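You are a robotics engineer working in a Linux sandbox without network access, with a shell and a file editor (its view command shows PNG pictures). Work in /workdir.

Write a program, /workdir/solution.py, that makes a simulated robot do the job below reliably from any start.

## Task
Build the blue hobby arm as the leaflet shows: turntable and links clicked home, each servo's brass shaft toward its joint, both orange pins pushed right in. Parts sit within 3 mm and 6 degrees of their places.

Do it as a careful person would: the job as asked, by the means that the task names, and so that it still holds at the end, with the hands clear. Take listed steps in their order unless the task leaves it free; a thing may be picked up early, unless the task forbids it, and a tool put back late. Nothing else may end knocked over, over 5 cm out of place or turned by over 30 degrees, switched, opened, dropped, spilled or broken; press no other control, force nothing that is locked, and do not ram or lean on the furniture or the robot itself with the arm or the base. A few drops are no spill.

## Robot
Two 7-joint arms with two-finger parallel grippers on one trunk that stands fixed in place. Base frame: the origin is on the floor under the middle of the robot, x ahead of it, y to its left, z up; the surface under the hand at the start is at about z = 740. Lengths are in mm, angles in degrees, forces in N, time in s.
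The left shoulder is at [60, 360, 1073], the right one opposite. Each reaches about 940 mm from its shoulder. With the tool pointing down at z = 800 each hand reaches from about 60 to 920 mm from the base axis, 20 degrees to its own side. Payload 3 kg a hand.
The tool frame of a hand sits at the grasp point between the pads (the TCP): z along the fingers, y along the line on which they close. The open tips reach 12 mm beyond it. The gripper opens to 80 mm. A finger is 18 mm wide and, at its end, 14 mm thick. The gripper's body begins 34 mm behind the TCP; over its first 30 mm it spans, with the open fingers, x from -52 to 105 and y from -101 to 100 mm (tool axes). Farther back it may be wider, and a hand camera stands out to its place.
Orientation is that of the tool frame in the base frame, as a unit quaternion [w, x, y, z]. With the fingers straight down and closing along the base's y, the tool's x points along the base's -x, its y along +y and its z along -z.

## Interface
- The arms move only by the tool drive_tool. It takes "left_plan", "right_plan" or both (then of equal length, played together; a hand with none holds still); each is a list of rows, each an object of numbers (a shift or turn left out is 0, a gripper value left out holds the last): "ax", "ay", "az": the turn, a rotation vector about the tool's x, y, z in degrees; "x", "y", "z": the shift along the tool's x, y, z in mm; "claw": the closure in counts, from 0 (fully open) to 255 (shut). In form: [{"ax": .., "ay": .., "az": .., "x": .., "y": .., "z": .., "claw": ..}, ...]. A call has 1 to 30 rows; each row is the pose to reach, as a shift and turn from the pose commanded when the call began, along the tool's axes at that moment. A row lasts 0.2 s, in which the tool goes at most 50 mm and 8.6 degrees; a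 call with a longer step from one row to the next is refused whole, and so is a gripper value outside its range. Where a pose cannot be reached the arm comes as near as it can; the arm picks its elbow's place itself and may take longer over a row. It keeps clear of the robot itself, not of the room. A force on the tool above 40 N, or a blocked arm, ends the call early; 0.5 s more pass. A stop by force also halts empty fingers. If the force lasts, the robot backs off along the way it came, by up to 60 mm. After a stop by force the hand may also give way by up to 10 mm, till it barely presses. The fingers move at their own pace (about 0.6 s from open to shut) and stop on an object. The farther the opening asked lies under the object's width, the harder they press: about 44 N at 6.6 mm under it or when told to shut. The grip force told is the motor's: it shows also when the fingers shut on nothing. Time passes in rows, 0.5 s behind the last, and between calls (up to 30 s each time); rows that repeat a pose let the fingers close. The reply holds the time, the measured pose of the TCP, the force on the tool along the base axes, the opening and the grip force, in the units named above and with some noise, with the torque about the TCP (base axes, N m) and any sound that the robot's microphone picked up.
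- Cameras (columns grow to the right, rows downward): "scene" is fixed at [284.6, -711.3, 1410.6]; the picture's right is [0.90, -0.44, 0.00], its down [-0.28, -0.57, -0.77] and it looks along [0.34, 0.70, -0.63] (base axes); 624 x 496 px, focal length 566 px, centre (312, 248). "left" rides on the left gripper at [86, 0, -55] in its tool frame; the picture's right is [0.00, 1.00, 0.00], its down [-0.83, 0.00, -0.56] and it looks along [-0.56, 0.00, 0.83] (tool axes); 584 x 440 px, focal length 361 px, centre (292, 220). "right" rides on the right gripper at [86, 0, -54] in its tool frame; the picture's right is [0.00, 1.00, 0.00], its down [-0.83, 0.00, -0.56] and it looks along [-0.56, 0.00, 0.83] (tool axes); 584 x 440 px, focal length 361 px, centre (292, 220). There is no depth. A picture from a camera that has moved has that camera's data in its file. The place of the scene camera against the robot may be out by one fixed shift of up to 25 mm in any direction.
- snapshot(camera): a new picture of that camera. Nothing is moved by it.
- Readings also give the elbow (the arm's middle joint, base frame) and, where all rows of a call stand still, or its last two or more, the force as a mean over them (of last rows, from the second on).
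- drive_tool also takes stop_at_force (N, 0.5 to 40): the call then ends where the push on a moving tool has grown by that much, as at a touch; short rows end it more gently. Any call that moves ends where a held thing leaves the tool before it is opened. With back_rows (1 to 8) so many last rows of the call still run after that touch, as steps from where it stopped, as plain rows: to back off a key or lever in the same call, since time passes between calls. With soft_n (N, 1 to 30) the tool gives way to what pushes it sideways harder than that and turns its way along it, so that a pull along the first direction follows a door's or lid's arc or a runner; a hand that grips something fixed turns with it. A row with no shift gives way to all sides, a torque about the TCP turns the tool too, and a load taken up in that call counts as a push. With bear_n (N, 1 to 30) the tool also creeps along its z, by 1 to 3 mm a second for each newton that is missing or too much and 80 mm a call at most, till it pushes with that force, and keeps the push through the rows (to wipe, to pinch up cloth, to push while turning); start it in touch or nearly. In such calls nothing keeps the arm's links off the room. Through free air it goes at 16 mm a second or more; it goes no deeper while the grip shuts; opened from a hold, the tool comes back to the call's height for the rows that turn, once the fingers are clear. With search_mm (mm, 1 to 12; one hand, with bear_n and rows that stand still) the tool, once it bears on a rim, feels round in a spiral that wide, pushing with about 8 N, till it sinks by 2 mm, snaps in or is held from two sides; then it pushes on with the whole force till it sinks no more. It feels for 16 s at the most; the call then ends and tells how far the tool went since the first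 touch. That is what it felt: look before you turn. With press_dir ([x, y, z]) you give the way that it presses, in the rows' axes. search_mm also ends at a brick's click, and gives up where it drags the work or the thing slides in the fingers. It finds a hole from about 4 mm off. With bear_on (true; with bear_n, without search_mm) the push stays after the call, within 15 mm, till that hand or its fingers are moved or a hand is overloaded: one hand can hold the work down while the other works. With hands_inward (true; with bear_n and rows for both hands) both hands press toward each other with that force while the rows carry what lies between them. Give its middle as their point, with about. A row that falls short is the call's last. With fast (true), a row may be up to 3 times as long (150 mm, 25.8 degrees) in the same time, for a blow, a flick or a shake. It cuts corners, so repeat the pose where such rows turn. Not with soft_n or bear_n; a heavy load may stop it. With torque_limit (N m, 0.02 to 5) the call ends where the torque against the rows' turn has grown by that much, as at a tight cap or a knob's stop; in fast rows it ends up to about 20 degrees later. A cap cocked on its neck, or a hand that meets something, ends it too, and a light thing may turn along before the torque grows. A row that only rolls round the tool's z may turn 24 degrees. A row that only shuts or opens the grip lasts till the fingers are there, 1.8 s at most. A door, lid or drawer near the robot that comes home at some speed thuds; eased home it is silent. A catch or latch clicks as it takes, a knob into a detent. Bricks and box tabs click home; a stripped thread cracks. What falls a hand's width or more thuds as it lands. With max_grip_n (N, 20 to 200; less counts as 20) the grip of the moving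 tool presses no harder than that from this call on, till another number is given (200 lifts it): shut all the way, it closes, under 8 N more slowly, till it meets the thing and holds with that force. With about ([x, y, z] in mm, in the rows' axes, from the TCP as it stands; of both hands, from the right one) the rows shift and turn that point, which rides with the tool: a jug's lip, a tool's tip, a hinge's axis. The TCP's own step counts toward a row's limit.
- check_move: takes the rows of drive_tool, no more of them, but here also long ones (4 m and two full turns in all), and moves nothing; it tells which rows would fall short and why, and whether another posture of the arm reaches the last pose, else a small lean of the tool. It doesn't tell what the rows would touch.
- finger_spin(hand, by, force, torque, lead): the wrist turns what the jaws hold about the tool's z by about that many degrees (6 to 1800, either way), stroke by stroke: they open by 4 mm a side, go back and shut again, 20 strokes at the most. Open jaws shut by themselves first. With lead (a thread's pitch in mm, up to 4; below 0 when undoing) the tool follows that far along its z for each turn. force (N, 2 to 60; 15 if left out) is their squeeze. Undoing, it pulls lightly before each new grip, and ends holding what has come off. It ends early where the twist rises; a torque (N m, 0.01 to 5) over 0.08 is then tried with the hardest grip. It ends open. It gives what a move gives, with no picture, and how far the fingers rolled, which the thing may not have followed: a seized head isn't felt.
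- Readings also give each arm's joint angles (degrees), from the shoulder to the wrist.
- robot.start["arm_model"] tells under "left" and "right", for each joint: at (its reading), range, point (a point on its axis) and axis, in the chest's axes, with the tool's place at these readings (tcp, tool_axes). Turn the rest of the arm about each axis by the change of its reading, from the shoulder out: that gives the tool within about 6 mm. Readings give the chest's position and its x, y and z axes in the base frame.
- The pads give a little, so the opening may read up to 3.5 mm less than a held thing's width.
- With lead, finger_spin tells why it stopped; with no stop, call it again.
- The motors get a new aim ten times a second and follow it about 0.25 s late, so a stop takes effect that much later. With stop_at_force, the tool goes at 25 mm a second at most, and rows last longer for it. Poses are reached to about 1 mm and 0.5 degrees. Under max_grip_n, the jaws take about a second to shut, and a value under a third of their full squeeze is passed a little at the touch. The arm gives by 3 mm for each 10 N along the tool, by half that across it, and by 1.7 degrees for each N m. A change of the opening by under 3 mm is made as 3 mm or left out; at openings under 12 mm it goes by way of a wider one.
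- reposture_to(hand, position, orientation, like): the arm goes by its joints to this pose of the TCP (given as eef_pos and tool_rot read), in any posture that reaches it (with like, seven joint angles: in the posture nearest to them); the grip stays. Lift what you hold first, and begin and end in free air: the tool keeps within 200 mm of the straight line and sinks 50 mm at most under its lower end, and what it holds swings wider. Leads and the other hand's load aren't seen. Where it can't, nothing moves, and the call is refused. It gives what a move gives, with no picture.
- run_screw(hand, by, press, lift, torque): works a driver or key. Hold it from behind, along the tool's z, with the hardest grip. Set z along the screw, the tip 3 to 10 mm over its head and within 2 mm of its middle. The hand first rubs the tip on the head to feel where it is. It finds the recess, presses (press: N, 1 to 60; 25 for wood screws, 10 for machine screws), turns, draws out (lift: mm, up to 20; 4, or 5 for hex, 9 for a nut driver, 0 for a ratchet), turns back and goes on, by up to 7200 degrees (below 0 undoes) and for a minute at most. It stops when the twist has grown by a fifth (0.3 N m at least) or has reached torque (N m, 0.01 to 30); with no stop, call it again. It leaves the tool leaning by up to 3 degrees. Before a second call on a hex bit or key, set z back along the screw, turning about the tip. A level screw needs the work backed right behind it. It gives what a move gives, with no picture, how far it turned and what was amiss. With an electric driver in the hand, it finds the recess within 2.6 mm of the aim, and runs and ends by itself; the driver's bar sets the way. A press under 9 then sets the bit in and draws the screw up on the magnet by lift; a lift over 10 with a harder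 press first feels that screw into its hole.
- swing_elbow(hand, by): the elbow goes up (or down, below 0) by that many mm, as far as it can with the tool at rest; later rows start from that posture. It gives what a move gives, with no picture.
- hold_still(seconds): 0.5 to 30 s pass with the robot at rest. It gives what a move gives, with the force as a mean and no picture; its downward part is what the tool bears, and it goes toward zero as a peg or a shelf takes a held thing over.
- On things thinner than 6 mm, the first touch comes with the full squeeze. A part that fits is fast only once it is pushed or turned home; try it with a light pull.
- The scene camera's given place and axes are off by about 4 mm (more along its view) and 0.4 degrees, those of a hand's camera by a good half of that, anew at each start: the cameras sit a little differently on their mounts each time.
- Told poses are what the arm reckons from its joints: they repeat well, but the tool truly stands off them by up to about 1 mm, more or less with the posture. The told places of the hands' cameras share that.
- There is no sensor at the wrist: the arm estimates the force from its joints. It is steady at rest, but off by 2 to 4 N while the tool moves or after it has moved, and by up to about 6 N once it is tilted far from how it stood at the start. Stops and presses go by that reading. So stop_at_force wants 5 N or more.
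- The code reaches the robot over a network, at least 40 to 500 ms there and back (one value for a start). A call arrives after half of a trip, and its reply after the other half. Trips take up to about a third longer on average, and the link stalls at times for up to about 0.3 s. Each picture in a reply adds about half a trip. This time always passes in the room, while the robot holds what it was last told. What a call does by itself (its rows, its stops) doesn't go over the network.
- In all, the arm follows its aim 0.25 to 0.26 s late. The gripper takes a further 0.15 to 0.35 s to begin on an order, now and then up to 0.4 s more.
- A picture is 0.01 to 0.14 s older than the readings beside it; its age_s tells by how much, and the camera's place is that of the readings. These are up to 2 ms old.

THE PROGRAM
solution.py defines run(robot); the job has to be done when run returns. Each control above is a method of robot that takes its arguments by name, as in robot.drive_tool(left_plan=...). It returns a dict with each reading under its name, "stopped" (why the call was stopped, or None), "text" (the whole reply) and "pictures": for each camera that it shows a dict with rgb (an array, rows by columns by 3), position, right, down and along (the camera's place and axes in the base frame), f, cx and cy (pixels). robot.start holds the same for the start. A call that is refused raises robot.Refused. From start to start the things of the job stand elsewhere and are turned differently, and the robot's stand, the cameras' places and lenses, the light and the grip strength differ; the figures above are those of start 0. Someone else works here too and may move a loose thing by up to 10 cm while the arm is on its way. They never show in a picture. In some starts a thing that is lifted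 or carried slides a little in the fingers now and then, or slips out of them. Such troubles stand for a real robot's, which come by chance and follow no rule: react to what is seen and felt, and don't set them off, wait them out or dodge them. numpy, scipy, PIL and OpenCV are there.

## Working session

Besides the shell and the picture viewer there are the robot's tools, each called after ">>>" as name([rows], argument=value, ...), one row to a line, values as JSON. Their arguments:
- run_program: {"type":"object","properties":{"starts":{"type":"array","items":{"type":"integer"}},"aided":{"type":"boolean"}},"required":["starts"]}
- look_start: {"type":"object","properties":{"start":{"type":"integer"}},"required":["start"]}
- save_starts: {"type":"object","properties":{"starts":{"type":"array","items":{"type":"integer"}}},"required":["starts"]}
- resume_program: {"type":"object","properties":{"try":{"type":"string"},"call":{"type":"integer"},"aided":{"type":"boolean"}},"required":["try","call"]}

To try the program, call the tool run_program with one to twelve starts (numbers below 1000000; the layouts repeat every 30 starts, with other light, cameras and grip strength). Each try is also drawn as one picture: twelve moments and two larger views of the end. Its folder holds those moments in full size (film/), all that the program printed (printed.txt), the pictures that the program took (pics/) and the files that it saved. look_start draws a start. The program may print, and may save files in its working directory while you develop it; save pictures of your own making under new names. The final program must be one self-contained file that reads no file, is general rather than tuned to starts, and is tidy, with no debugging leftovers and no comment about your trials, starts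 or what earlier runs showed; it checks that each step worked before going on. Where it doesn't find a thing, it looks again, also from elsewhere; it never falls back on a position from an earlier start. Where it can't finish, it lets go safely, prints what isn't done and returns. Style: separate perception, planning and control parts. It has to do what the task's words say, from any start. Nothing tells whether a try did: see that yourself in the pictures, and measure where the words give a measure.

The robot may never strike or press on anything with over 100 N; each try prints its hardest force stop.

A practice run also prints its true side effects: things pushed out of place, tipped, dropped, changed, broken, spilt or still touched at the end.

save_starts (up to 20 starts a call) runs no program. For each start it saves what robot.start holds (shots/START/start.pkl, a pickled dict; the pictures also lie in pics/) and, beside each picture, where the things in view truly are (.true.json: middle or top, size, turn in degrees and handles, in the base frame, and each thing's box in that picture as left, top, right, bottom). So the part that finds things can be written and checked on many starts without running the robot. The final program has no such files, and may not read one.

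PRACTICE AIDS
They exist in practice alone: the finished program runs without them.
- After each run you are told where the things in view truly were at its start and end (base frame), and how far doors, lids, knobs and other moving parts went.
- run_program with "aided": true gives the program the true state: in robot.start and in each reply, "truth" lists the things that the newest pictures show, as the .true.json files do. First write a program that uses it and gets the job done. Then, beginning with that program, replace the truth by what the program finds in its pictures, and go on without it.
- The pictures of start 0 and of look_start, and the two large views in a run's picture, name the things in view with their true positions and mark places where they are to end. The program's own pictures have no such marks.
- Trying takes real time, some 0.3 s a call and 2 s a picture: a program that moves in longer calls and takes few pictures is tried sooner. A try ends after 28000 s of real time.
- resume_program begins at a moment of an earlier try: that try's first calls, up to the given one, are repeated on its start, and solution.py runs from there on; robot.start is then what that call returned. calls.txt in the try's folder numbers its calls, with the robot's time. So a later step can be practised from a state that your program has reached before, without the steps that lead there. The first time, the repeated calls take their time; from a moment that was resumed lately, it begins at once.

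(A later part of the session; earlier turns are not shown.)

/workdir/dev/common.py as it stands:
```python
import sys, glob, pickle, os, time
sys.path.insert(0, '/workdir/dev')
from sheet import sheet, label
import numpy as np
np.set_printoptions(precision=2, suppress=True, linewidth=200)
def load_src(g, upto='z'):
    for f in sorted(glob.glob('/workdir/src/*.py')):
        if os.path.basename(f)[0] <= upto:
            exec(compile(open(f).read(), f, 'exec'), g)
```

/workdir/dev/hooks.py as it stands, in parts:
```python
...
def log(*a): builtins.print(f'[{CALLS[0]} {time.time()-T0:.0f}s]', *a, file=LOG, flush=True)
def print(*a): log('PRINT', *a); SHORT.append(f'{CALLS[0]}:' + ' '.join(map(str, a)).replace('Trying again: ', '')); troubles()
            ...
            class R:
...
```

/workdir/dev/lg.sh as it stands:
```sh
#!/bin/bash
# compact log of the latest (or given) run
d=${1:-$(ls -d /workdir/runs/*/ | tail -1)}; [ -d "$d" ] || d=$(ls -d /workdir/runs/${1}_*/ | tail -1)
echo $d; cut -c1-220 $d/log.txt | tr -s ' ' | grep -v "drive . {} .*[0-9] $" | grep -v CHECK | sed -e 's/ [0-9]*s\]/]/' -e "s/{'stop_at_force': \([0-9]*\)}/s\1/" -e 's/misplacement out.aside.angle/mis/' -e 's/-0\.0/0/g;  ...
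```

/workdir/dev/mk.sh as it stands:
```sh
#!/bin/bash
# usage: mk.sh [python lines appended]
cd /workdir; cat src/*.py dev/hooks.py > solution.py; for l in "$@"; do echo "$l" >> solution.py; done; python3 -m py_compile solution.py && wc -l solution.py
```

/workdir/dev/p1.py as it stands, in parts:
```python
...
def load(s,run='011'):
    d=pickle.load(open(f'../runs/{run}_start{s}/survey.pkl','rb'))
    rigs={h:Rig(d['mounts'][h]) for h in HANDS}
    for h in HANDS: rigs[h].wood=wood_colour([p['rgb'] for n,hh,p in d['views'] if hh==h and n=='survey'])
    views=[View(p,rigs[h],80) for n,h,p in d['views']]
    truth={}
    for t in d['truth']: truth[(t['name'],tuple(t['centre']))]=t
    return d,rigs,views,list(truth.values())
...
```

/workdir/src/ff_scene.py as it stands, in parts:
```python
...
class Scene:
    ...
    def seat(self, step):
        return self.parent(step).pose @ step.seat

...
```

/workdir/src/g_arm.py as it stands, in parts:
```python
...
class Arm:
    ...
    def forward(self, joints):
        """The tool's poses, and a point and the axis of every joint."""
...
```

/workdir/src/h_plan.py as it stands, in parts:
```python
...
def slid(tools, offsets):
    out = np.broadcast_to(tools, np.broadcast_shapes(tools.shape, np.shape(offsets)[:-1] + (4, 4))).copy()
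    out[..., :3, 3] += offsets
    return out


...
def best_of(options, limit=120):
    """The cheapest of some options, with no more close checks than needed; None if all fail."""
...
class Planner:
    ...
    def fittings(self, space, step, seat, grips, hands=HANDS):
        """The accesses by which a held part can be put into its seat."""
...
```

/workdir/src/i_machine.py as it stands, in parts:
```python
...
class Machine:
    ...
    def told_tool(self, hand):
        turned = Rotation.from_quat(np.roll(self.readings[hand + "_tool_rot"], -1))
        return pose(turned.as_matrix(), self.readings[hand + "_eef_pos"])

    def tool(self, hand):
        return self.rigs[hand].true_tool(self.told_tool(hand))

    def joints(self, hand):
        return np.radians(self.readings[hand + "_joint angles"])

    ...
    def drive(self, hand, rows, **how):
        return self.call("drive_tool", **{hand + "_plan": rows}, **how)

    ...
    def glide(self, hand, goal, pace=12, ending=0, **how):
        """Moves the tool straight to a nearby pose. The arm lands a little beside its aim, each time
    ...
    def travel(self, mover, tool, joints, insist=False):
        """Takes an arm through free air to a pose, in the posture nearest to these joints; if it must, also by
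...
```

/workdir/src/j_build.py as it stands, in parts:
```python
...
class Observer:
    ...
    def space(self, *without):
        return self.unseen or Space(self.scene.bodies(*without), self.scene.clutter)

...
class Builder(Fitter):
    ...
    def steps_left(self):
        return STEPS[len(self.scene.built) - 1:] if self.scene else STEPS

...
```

View /workdir/m.png

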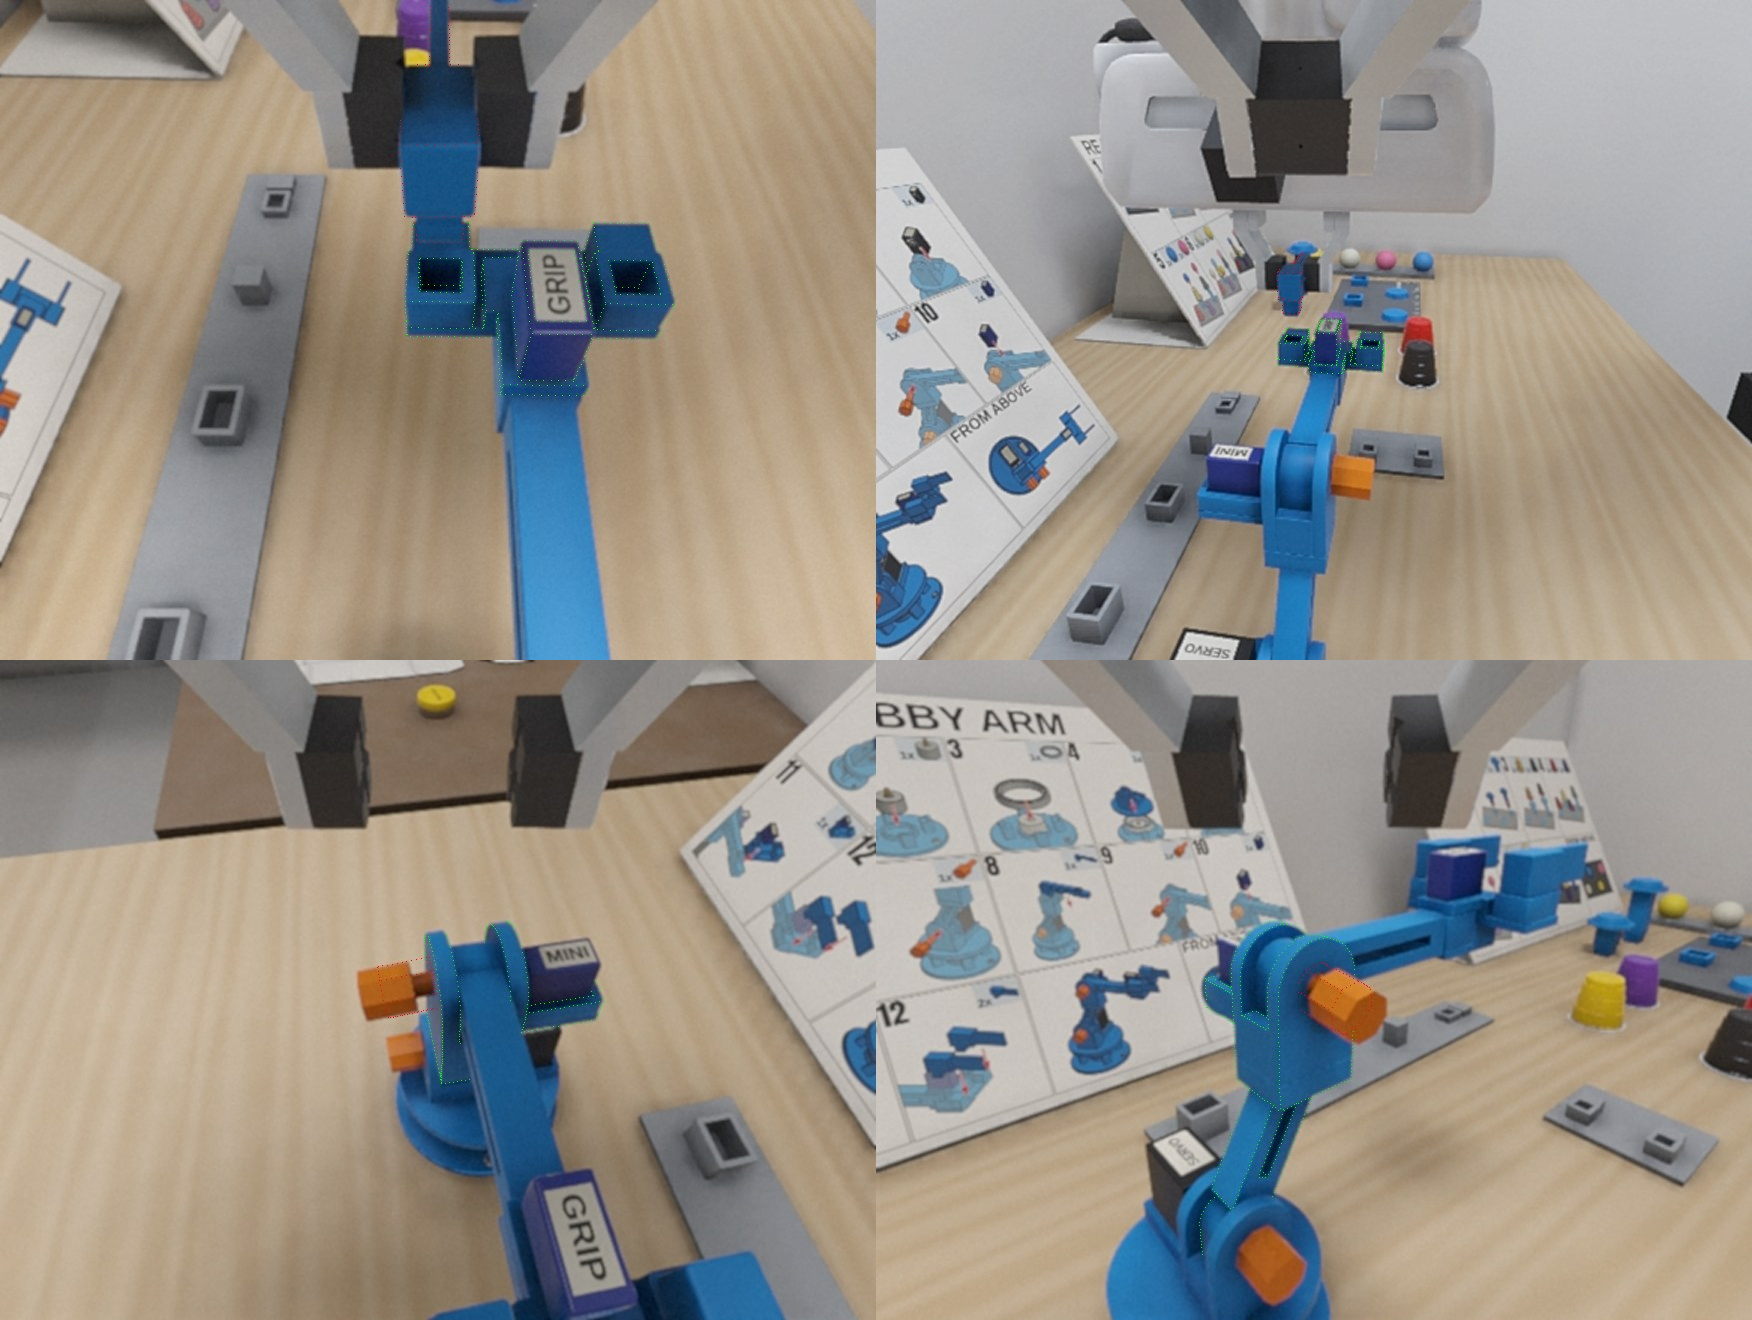

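```bash
cd /workdir && ls runs/034_start5/cp*.pkl | xargs -n1 basename | tr '\n' ' '; cat > dev/exp1.py <<'EOF'
def EXPERIMENT(b):
    m = b.machine; step = b.steps_left[0]; hand = b.holder
    f = best_of(b.planner.fittings(b.space(), step, b.scene.seat(step), [b.grip], [hand]))
    b.travel(hand, slid(f.tool, f.lift + 45 * Z), f.joints)
    axes = m.tool(hand)[:3, :3]
    for size, n, rows in ((0.5, 10, 3), (0.8, 10, 3), (1.5, 10, 3), (3, 6, 3)):
        log('size', size)
        for i in range(n):
            m.drive(hand, [dict(zip('xyz', (-size * Z @ axes).tolist()))] * rows)
    m.glide(hand, slid(m.tool(hand), 30 * Z)); m.glide(hand, slid(m.tool(hand), -4 * Z))
    aim = m.tool(hand)[:3, 3] + (0.8, -0.8, 0)
    log('closed loop', aim + m.rigs[hand].offset)
    for i in range(22):
        if i == 10: aim = aim + (-1.2, 1.2, 0); log('aim', aim + m.rigs[hand].offset)
        off = (aim - m.tool(hand)[:3, 3]) * (1, 1, 0)
        m.drive(hand, [dict(zip('xyz', ((0.7 * off - 0.8 * Z) @ axes).tolist()))] * 3)
EOF
dev/mk.sh "RESUME='/workdir/runs/034_start5/cp614.pkl'" "$(cat dev/exp1.py)"
```

```text
cp065.pkl cp078.pkl cp091.pkl cp103.pkl cp109.pkl cp118.pkl cp137.pkl cp149.pkl cp168.pkl cp178.pkl cp224.pkl cp233.pkl cp251.pkl cp263.pkl cp274.pkl cp320.pkl cp335.pkl cp380.pkl cp393.pkl cp403.pkl cp450.pkl cp461.pkl cp509.pkl cp519.pkl cp520.pkl cp529.pkl cp540.pkl cp565.pkl cp580.pkl cp605.pkl cp614.pkl cp632.pkl cp715.pkl cp717.pkl cp757.pkl cp767.pkl cp779.pkl cp804.pkl cp817.pkl 2770 solution.py
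```

>>> resume_program(try="034_start5", call=614)

```text
start 5: the program ran to its end; ended at 1467 s after 61 calls; force stops 0; side effects: wa finger is still touched; picture: runs/035_start5/film.png
truly, at the start (base frame, mm): base motor middle [523.0, 123.0, 755.0], turned 157.0 degrees; ring bearing middle [319.0, 92.0, 745.0], turned 97.0 degrees; large servo middle [733.0, 96.0, 760.0], turned 118.0 degrees; small servo middle [634.0, -138.0, 752.0], turned 44.0 degrees; gripper palm middle [406.0, 40.0, 756.0], turned 169.0 degrees; gripper finger middle [615.0, -84.0, 749.0], turned 164.0 degrees; gripper finger middle [492.0, -320.0, 749.0], turned -63.0 degrees; joint pin middle [506.0, -50.0, 748.0], turned -120.0 degrees; joint pin middle [511.0, -120.0, 748.0], turned -57.0 degrees; turntable middle [693.0, 207.0, 766.0], turned 73.0 degrees; upper arm link middle [751.0, -18.0, 759.0], turned -54.0 degrees; forearm link middle [744.0, -259.0, 753.0], turned -178.0 degrees; finger stand middle [565.0, -255.0, 747.0], turned -90.0 degrees; target cup middle [545.0, -410.0, 762.0], turned 90.0 degrees; target cup middle [655.0, -410.0, 762.0], turned 90.0 degrees; screw pack middle [555.0, 445.0, 748.0], turned -98.0 degrees
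truly, at the end (base frame, mm): base motor middle [620.0, 16.0, 760.0], turned 164.0 degrees; large servo middle [638.0, 16.0, 796.0], turned -90.0 degrees; small servo middle [632.0, -13.0, 887.0], turned -90.0 degrees; gripper palm middle [606.0, -106.0, 908.0], turned -89.0 degrees; gripper finger middle [416.0, 178.0, 749.0], turned -120.0 degrees; gripper finger middle [628.0, -130.0, 945.0], turned -88.0 degrees; joint pin middle [595.0, 15.0, 806.0], turned -92.0 degrees; joint pin middle [595.0, -13.0, 894.0], turned -90.0 degrees; turntable middle [620.0, 15.0, 796.0], turned -90.0 degrees; upper arm link middle [619.0, -2.0, 843.0], turned -90.0 degrees; forearm link middle [605.0, -60.0, 884.0], turned -89.0 degrees; link stand middle [739.0, -173.0, 753.0], turned -89.0 degrees; finger stand middle [565.0, -255.0, 747.0], turned -90.0 degrees; hobby arm leaflet middle [921.0, -19.0, 873.0], turned -90.0 degrees; target cup middle [655.0, -410.0, 762.0], turned 90.0 degrees; target cup middle [545.0, -410.0, 762.0], turned 90.0 degrees
truly, parts that move: white spares box right front ear turns from 90 (shut) to 0 (open) degrees: -0 at the start, -0 to -0 on the way, -0 at the end; white spares box right side turns from 90 (shut) to 0 (open) degrees: -0 at the start, -0 to -0 on the way, -0 at the end; white spares box right back ear turns from 90 (shut) to 0 (open) degrees: 0 at the start, 0 to 0 on the way, 0 at the end
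675 calls 455s;
```

```bash
cd /workdir && dev/lg.sh 035 >/dev/null; cut -c1-100 runs/035_start5/log.txt | sed -e 's/\[[0-9]* [0-9]*s\] *//' -e 's/drive r {} //' -e 's/ w 12.2 //' -e 's/, / /g' | paste -sd'|' | fold -w 4000
```

```text
size 0.5|[628.2 -119.7 994.6] F [-1.4 0.0 -0.4]|[628.1 -119.8 993.7] F [-1.6 0.2 -0.2]|[628.1 -119.8 993.7] F [-1.5 0.2 -0.1]|[628.3 -120.0 992.9] F [-1.6 -0.4 0.0]|[628.3 -120.0 992.9] F [-1.5 -0.4 0.0]|[628.4 -120.0 991.8] F [-1.5 -0.4 0.2]|[628.4 -120.0 991.8] F [-1.5 -0.4 0.3]|[628.2 -119.8 990.7] F [-1.5 -0.8 0.2]|[628.3 -119.8 990.8] F [-1.4 -0.8 0.1]|[628.5 -119.8 989.6] F [-1.7 -0.5 0.4]|size 0.8|[628.3 -119.9 988.7] F [-1.6 -0.3 0.4]|[628.4 -119.9 988.7] F [-1.6 -0.2 0.4]|[628.4 -119.9 987.6] F [-1.8 -0.6 0.3]|[628.4 -120.0 986.8] F [-1.7 -0.5 -0.2]|[628.4 -119.8 985.6] F [-1.6 -0.6 0.1]|[628.2 -119.8 984.5] F [-1.6 -0.6 0.2]|[628.3 -119.8 984.6] F [-1.7 -0.6 0.2]|[628.2 -120.0 983.5] F [-1.3 -0.6 0.0]|[628.3 -119.9 982.5] F [-1.5 -0.6 0.2]|[628.4 -119.7 981.6] F [-1.6 -0.6 0.0]|size 1.5|[628.5 -119.8 980.4] F [-1.5 -0.6 0.3]|[628.4 -119.5 979.0] F [-1.8 -0.4 0.4]|[628.6 -119.5 977.6] F [-1.8 -0.4 0.6]|[628.7 -119.4 975.3] F [-1.6 -0.4 0.5]|[628.7 -119.4 974.4] F [-1.2 -0.5 0.2]|[628.7 -119.5 973.4] F [-1.4 -0.6 0.5]|[628.7 -119.3 971.0] F [-1.3 -0.5 0.3]|[628.6 -119.3 969.9] F [-1.1 -0.7 0.7]|[628.6 -119.4 967.8] F [-1.1 -1.0 1.1]|[628.6 -119.3 966.6] F [-1.2 -1.4 1.0]|size 3|[628.4 -119.4 963.9] F [-1.1 -1.3 1.3]|[628.7 -119.2 960.5] F [-0.7 -1.2 0.8]|[628.6 -119.1 957.7] F [-0.5 -0.4 0.9]|[628.2 -119.7 954.8] F [-1.7 -0.3 0.7]|[628.0 -119.5 952.2] F [-2.0 -0.3 0.9]|[628.1 -119.4 948.7] F [-1.8 -0.1 0.7]|[627.7 -119.5 978.7] F [-1.1 -0.2 0.1]|[627.8 -119.5 975.2] F [-0.7 -0.3 1.4]|closed loop [ 628.6 -120.3  975.2]|[628.2 -120.2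 974.1] F [-0.5 -0.2 1.3]|[629.1 -119.8 973.1] F [-0.2 -0.8 1.1]|[628.4 -120.2 972.6] F [-0.6 -1.2 1.3]|[628.6 -120.1 971.6] F [-0.6 -1.0 1.2]|[628.6 -120.0 970.5] F [-0.9 -1.1 1.2]|[628.9 -121.0 969.6] F [-1.2 -0.9 1.2]|[628.5 -120.3 969.7] F [-0.9 -0.9 1.0]|[628.4 -120.1 968.8] F [-0.9 -0.9 0.9]|[628.4 -120.3 967.3] F [-1.2 -0.4 0.5]|[628.4 -120.1 966.3] F [-1.7 -0.7 0.5]|aim [ 627.4 -119.1  975.2]|[628.1 -119.1 965.4] F [-1.7 -0.4 0.3]|[627.7 -119.4 965.2] F [-2.3 -0.7 0.3]|[627.5 -119.7 964.3] F [-2.0 -0.7 0.3]|[627.1 -118.7 963.4] F [-2.1 -0.8 0.7]|[627.1 -118.7 963.4] F [-2.2 -0.8 0.7]|[627.5 -119.7 962.4] F [-2.2 -0.2 0.6]|[627.6 -119.8 961.2] F [-2.2 -0.2 0.9]|[627.2 -118.7 960.3] F [-1.6 -0.1 0.7]|[627.3 -118.9 959.3] F [-1.6 0.0 0.8]|[627.3 -118.8 959.4] F [-1.6 -0.1 0.7]|[627.9 -119.5 957.9] F [-1.5 0.3 0.9]|[627.2 -118.8 957.0] F [-1.3 0.3 0.9]
```

```bash
cd /workdir && cat > dev/exp1.py <<'EOF'
def EXPERIMENT(b):
    m = b.machine; step = b.steps_left[0]; hand = b.holder; R = []
    f = best_of(b.planner.fittings(b.space(), step, b.scene.seat(step), [b.grip], [hand]))
    b.travel(hand, slid(f.tool, f.lift + 25 * Z), f.joints)
    axes = m.tool(hand)[:3, :3]
    for tag, way, n in (('z', -0.35 * Z, 14), ('y', 0.25 * Y, 16), ('-y', -0.25 * Y, 16), ('x', 0.25 * X, 14)):
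        for i in range(n):
            m.drive(hand, [dict(zip('xyz', (way @ axes).tolist()))] * 3)
            R.append((tag, m.told_tool(hand), m.joints(hand), m.arms[hand].forward(m.joints(hand))[0][0]))
    for tag in ('ax', 'ay', 'az'):
        for i in range(8):
            m.drive(hand, [{tag: 0.07}] * 3)
            R.append((tag, m.told_tool(hand), m.joints(hand), m.arms[hand].forward(m.joints(hand))[0][0]))
    pickle.dump(R, open('R.pkl', 'wb'))
EOF
dev/mk.sh "RESUME='/workdir/runs/034_start5/cp614.pkl'" "$(cat dev/exp1.py)"
```

```text
2768 solution.py
```

>>> resume_program(try="034_start5", call=614)

```text
start 5: the program ran to its end; ended at 1498 s after 86 calls; force stops 0; side effects: wa finger is still touched; picture: runs/036_start5/film.png
truly, at the start (base frame, mm): base motor middle [523.0, 123.0, 755.0], turned 157.0 degrees; ring bearing middle [319.0, 92.0, 745.0], turned 97.0 degrees; large servo middle [733.0, 96.0, 760.0], turned 118.0 degrees; small servo middle [634.0, -138.0, 752.0], turned 44.0 degrees; gripper palm middle [406.0, 40.0, 756.0], turned 169.0 degrees; gripper finger middle [615.0, -84.0, 749.0], turned 164.0 degrees; gripper finger middle [492.0, -320.0, 749.0], turned -63.0 degrees; joint pin middle [506.0, -50.0, 748.0], turned -120.0 degrees; joint pin middle [511.0, -120.0, 748.0], turned -57.0 degrees; turntable middle [693.0, 207.0, 766.0], turned 73.0 degrees; upper arm link middle [751.0, -18.0, 759.0], turned -54.0 degrees; forearm link middle [744.0, -259.0, 753.0], turned -178.0 degrees; finger stand middle [565.0, -255.0, 747.0], turned -90.0 degrees; target cup middle [545.0, -410.0, 762.0], turned 90.0 degrees; target cup middle [655.0, -410.0, 762.0], turned 90.0 degrees; screw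 pack middle [555.0, 445.0, 748.0], turned -98.0 degrees
truly, at the end (base frame, mm): large servo middle [638.0, 16.0, 796.0], turned -90.0 degrees; small servo middle [632.0, -13.0, 887.0], turned -90.0 degrees; gripper palm middle [606.0, -106.0, 908.0], turned -89.0 degrees; gripper finger middle [632.0, -131.0, 959.0], turned -89.0 degrees; joint pin middle [595.0, 15.0, 806.0], turned -92.0 degrees; joint pin middle [595.0, -13.0, 894.0], turned -90.0 degrees; turntable middle [620.0, 15.0, 796.0], turned -90.0 degrees; upper arm link middle [619.0, -2.0, 843.0], turned -90.0 degrees; forearm link middle [605.0, -60.0, 884.0], turned -89.0 degrees; link stand middle [739.0, -173.0, 753.0], turned -89.0 degrees; finger stand middle [565.0, -255.0, 747.0], turned -90.0 degrees; hobby arm leaflet middle [921.0, -19.0, 873.0], turned -90.0 degrees; target cup middle [655.0, -410.0, 762.0], turned 90.0 degrees; target cup middle [545.0, -410.0, 762.0], turned 90.0 degrees; white spares box inner wall middle [461.0, 660.0, 741.0], turned to -0.0 degrees (shut 90.0, open 0.0); target cup middle [655.0, -490.0, 762.0], turned 90.0 degrees
truly, parts that move: white spares box inner wall turns from 90 (shut) to 0 (open) degrees: -0 at the start, -0 to -0 on the way, -0 at the end; white spares box wall top turns from 90 (shut) to 0 (open) degrees: -0 at the start, -0 to -0 on the way, -0 at the end; white spares box right front ear turns from 90 (shut) to 0 (open) degrees: -0 at the start, -0 to -0 on the way, -0 at the end
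700 calls 42s;
```

```bash
cd /workdir && python3 - <<'EOF'
import pickle,numpy as np,glob
R=pickle.load(open(sorted(glob.glob('runs/*/R.pkl'))[-1],'rb'))
j0=R[0][2]; p0=R[0][1][:3,3]; last=None
for t,T,j,F in R:
    s=f"{t} {(T[:3,3]-p0).round(1)} {np.rint(np.degrees(j-j0)*10).astype(int)} {(T-F)[:3,3].round(1)}".replace('  ',' ')
    if last is None or np.abs(T[:3,3]-last).max()>0.15: print(s)
    else: print('.',end='')
    last=T[:3,3]
EOF
```

```text
z [0. 0. 0.] [0 0 0 0 0 0 0] [ 0.3 0. -0.1]
.z [-0.1 -0.1 -1. ] [ 0 1 0 0 0 -1 0] [-0.  0. -0.4]
...z [-0.2 0. -1.9] [-1 2 1 1 1 -3 -1] [-0.2 0.4 0.2]
..z [ 0.1 -0.2 -3. ] [-1 3 1 1 2 -4 -1] [-0.1 0.1 -0.2]
...z [-0.2 -0.2 -4.1] [-2 3 2 2 3 -5 -2] [-0.2 0.3 -0.4]
.y [-0.7 0.8 -4. ] [-1 3 2 2 2 -5 -1] [-0.3 0.5 -0.3]
....y [-0.4 1.6 -4. ] [-1 4 3 1 3 -5 0] [ 0.1 -0.1 0. ]
...y [-0.8 2.3 -4.1] [ 0 4 3 1 2 -5 1] [ 0. -0.2 -0.1]
...y [ 0.2 2.8 -4. ] [-1 6 4 -2 3 -4 0] [ 0.1 -0.8 -0.1]
y [-0.4 3.6 -4.2] [-1 5 4 -1 3 -4 1] [-0.1 0.3 -0.4]
..-y [ 0.3 2.8 -4. ] [-2 6 4 -1 3 -4 0] [0.3 0.7 0.7]
..-y [-0.7 2.3 -4.1] [-1 4 3 1 2 -5 1] [-0.3 0.8 -0.1]
.-y [-0.1 1.4 -4.1] [-2 4 3 1 2 -5 0] [-0.1 0.9 -0.1]
.....-y [ 0.  0.5 -4.2] [-2 4 3 1 3 -5 -1] [ 0. -0.2 -0.2]
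.......x [ 0.7 0.2 -4.1] [-4 5 4 -1 3 -4 -2] [-0.3 -0.1 -0.3]
..x [ 1.6 0.5 -4.1] [-5 7 4 -3 4 -3 -2] [-0.3 0.5 0.1]
....x [ 2.5 0.5 -3.8] [-6 8 5 -5 4 -2 -3] [ 0.1 -0.1 0.2]
................az [ 2.6 0.8 -3.9] [-11  9  8 -8 12  3 -6] [-0. -0.1 0.2]
.......
```

```bash
cd /workdir && grep -n "built" src/*.py dev/*.py | grep -v '"""' ; cat dev/sim.py
```

```text
src/ff_scene.py:36:        self.base, self.things, self.built, self.clutter = base, [base], [base], None
src/ff_scene.py:44:                if thing not in self.built and thing.kind.sites and kind in (None, thing.kind)]
src/ff_scene.py:47:        return next(thing for thing in self.built if thing.kind is kind)
src/j_build.py:396:        for step, part in zip(STEPS, self.scene.built[1:]):
src/j_build.py:432:        return STEPS[len(self.scene.built) - 1:] if self.scene else STEPS
src/j_build.py:447:            return self.scene.built.append(part)
src/j_build.py:550:        for step, part in zip(STEPS, self.scene.built[1:]):
src/j_build.py:567:        print("The arm is built.")
dev/hooks.py:4:import pickle, time, os, traceback, builtins
dev/hooks.py:9:def log(*a): builtins.print(f'[{CALLS[0]} {time.time()-T0:.0f}s]', *a, file=LOG, flush=True)
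dev/hooks.py:72:                things=[(t.kind.name, t.pose) for t in sc.things], built=[sc.things.index(t) for t in sc.built], good=sc.good, readings={k: v for k, v in b.machine.readings.items() if k not in ('pictures', 'truth')},
dev/hooks.py:88:    sc.things = [Thing(KINDS[n], p) for n, p in st['things']]; sc.base = sc.things[0]; sc.built = [sc.things[i] for i in st['built']]; sc.good = st['good']
dev/hooks.py:114:    builtins.print(f'{CALLS[0]} calls {time.time()-T0:.0f}s;', '; '.join(SHORT)[-900:])
dev/off.py:6:print=builtins.print
dev/off.py:7:def log(*a): builtins.print(*a)
dev/q1.py:19:    things,cl,st,_=world(s); pl=Planner({h:Arm(st,h) for h in HANDS}); built={BASE:things[0]}; done=[]; line=f'{s}:'
dev/q1.py:23:        seat=built[step.parent].pose@step.seat
dev/q1.py:28:        thing.pose=seat; built[step.kind]=thing; done.append(thing)
dev/q2.py:6:    things,cl,st,_=world(s); pl=Planner({h:Arm(st,h) for h in HANDS}); built={BASE:things[0]}; done=[]
dev/q2.py:13:        thing.pose=built[step.parent].pose@step.seat; built[step.kind]=thing; done.append(thing)
dev/q5.py:2:P=builtins.print
dev/sim.py:3:import copy, traceback, builtins
dev/sim.py:13:    if VERBOSE: builtins.print(*a,flush=True)
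dev/sim.py:73:    sc.things,sc.base,sc.built,sc.clutter=things,things[0],[things[0]],cl; b.unseen=None
dev/sim.py:81:    builtins.print(f'{name}: {time.time()-t0:.0f}s',' '.join(OUT)[:1200],flush=True)
"""Runs the whole logic on a cached world with a kinematic stand-in for the robot and perfect sight."""
from common import *
import copy, traceback, builtins
load_src(globals())
KINDS={k.name:k for k in list(globals().values()) if isinstance(k,Kind)}
def tilt(T): return round(math.degrees(math.acos(np.clip(-T[2,2],-1,1))))
def load_world(s):
    T,cl,st,mounts=pickle.load(open(f'/workdir/dev/world{s}.pkl','rb')); c=Clutter.__new__(Clutter); c.__dict__=cl; c.distance=c.distance.astype(np.float32)
    return [Thing(KINDS[n],p) for n,p in T],c,st,mounts
OUT=[]; VERBOSE=os.environ.get('V')
def say(*a):
    OUT.append(' '.join(map(str,a)))
    if VERBOSE: builtins.print(*a,flush=True)
def print(*a): say('!!',' '.join(map(str,a)).replace('Trying again: ',''))
class Fake:
    class Refused(Exception): pass
    def __init__(s,st):
        s.arms={h:Arm(st,h) for h in HANDS}; s.q={h:s.arms[h].home.copy() for h in HANDS}; s.w={h:80 for h in HANDS}; s.shut=0
        s.start={**st,**s.read(),'pictures':{h:dict(right=X,down=Y,along=Z,position=X) for h in HANDS}}
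    def read(s,text=''):
        r=dict(text=text,stopped=None)
        for h in HANDS:
            T=s.arms[h].forward(s.q[h])[0][0]
            r.update({h+'_eef_pos':T[:3,3],h+'_tool_rot':np.roll(Rotation.from_matrix(T[:3,:3]).as_quat(),1),h+'_joint angles':np.degrees(s.q[h]),h+'_grip_width':s.w[h],h+'_ft_force':[0,0,0]})
        return r
    def reposture_to(s,hand,position,orientation,like): s.q[hand]=np.radians(like); return s.read()
    def drive_tool(s,left_plan=None,right_plan=None,**k):
        h,rows=('left',left_plan) if left_plan else ('right',right_plan); r=rows[-1]
        assert len(rows)<=30,len(rows)
        if 'claw' in r: s.w[h]=80*(1-r['claw']/255) or s.shut
        T=s.arms[h].forward(s.q[h])[0][0]@pose(Rotation.from_rotvec([r.get(a,0) for a in ('ax','ay','az')],degrees=True).as_matrix(),[r.get(a,0) for a in 'xyz'])
        q,ok=s.arms[h].solve(T[None],s.q[h],ease=False,margin=1)
        if not ok[0]: say('UNREACHED')
        s.q[h]=q[0]; return s.read()
class M:
    is_sound=True
    def __init__(s,p): s.pose=p
    def as_seen(s,v): return s.pose
    def fits(s,v): return True
class V:
    def __init__(s,b,h): s.tool=b.machine.tool(h); s.eye=(s.tool@b.machine.rigs[h].mount)[:3,3]
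Observer.view=lambda b,h:V(b,h)
Scene.review=lambda s,t,v:M(t.pose); Scene.anchor=lambda *a:None; Scene.in_jaws=lambda s,l,v,w:M(v[0].tool@l.pose)
Scene.standing_out=lambda s,step,part,v:misplacement(step,s.seat(step),part.pose)[0]
LOST={}
def wrap(cls,name,before=None,after=None):
    f=getattr(cls,name)
    def g(self,*a,**k):
        if before: before(self,*a,**k)
        r=f(self,*a,**k)
        if after: after(self,r,*a,**k)
        return r
    setattr(cls,name,g)
def ac(a): return f'{a.arm.hand[0]}{tilt(a.tool)}{"R"*a.grip.is_rough}'
def nm(k): return k.name.split()[-1][:4] if 'servo' not in k.name else k.name[:5]
wrap(Observer,'forget',lambda b,t:LOST.update({t.kind:t}))
def _search(s,kind,*a):
    if kind in LOST: s.things.append(LOST.pop(kind)); return True
Scene.search=_search
wrap(Handler,'close_on',lambda b,h,g,*a:setattr(b.machine.robot,'shut',g.width-1),lambda b,*a:setattr(b.machine.robot,'shut',0))
wrap(Handler,'grasp',lambda b,t,p,v:say(nm(t.kind)+':'+ac(p)))
wrap(Handler,'lay_down',lambda b:say('LAY'))
wrap(Handler,'hand_over',lambda b,h:say(f'HAND({h.cost+h.extra:.1f})'))
wrap(Fitter,'fit',lambda b,s,f:say('>'+ac(f)))
wrap(Fitter,'line_up',lambda b,s,f,h:len(h)<2 and say('unwatched'))
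wrap(Fitter,'poke',None,lambda b,r,h,*a:r is None and say('nopoke'))
wrap(Observer,'close_views',None,lambda b,r,p,n,*a:len(r)<n and say('fewviews'))
def _press(b,r,step,part,f): part.pose=b.scene.seat(step)
wrap(Fitter,'press',None,_press); Machine.push=lambda *a:True
wrap(Builder,'advance',lambda b,s:T.__setitem__(0,time.time()),lambda b,r,s:time.time()-T[0]>25 and say(f'{time.time()-T[0]:.0f}s')); T=[0]
def make(s):
    things,cl,st,mounts=load_world(s); b=Builder(Fake(st)); sc=b.scene=Scene.__new__(Scene)
    sc.things,sc.base,sc.built,sc.clutter=things,things[0],[things[0]],cl; b.unseen=None
    for h in HANDS: b.machine.rigs[h].mount=mounts[h]
    return b
def go(b,name):
    t0=time.time(); OUT.clear()
    try: b.in_the_way=b.crowded(); b.assemble(); b.withdraw(); say('DONE')
    except Trouble as t: say('FAILED',t)
    except Exception: say(traceback.format_exc()[-600:])
    builtins.print(f'{name}: {time.time()-t0:.0f}s',' '.join(OUT)[:1200],flush=True)
if __name__=='__main__':
    for s in sys.argv[1:]: go(make(s),s)
```

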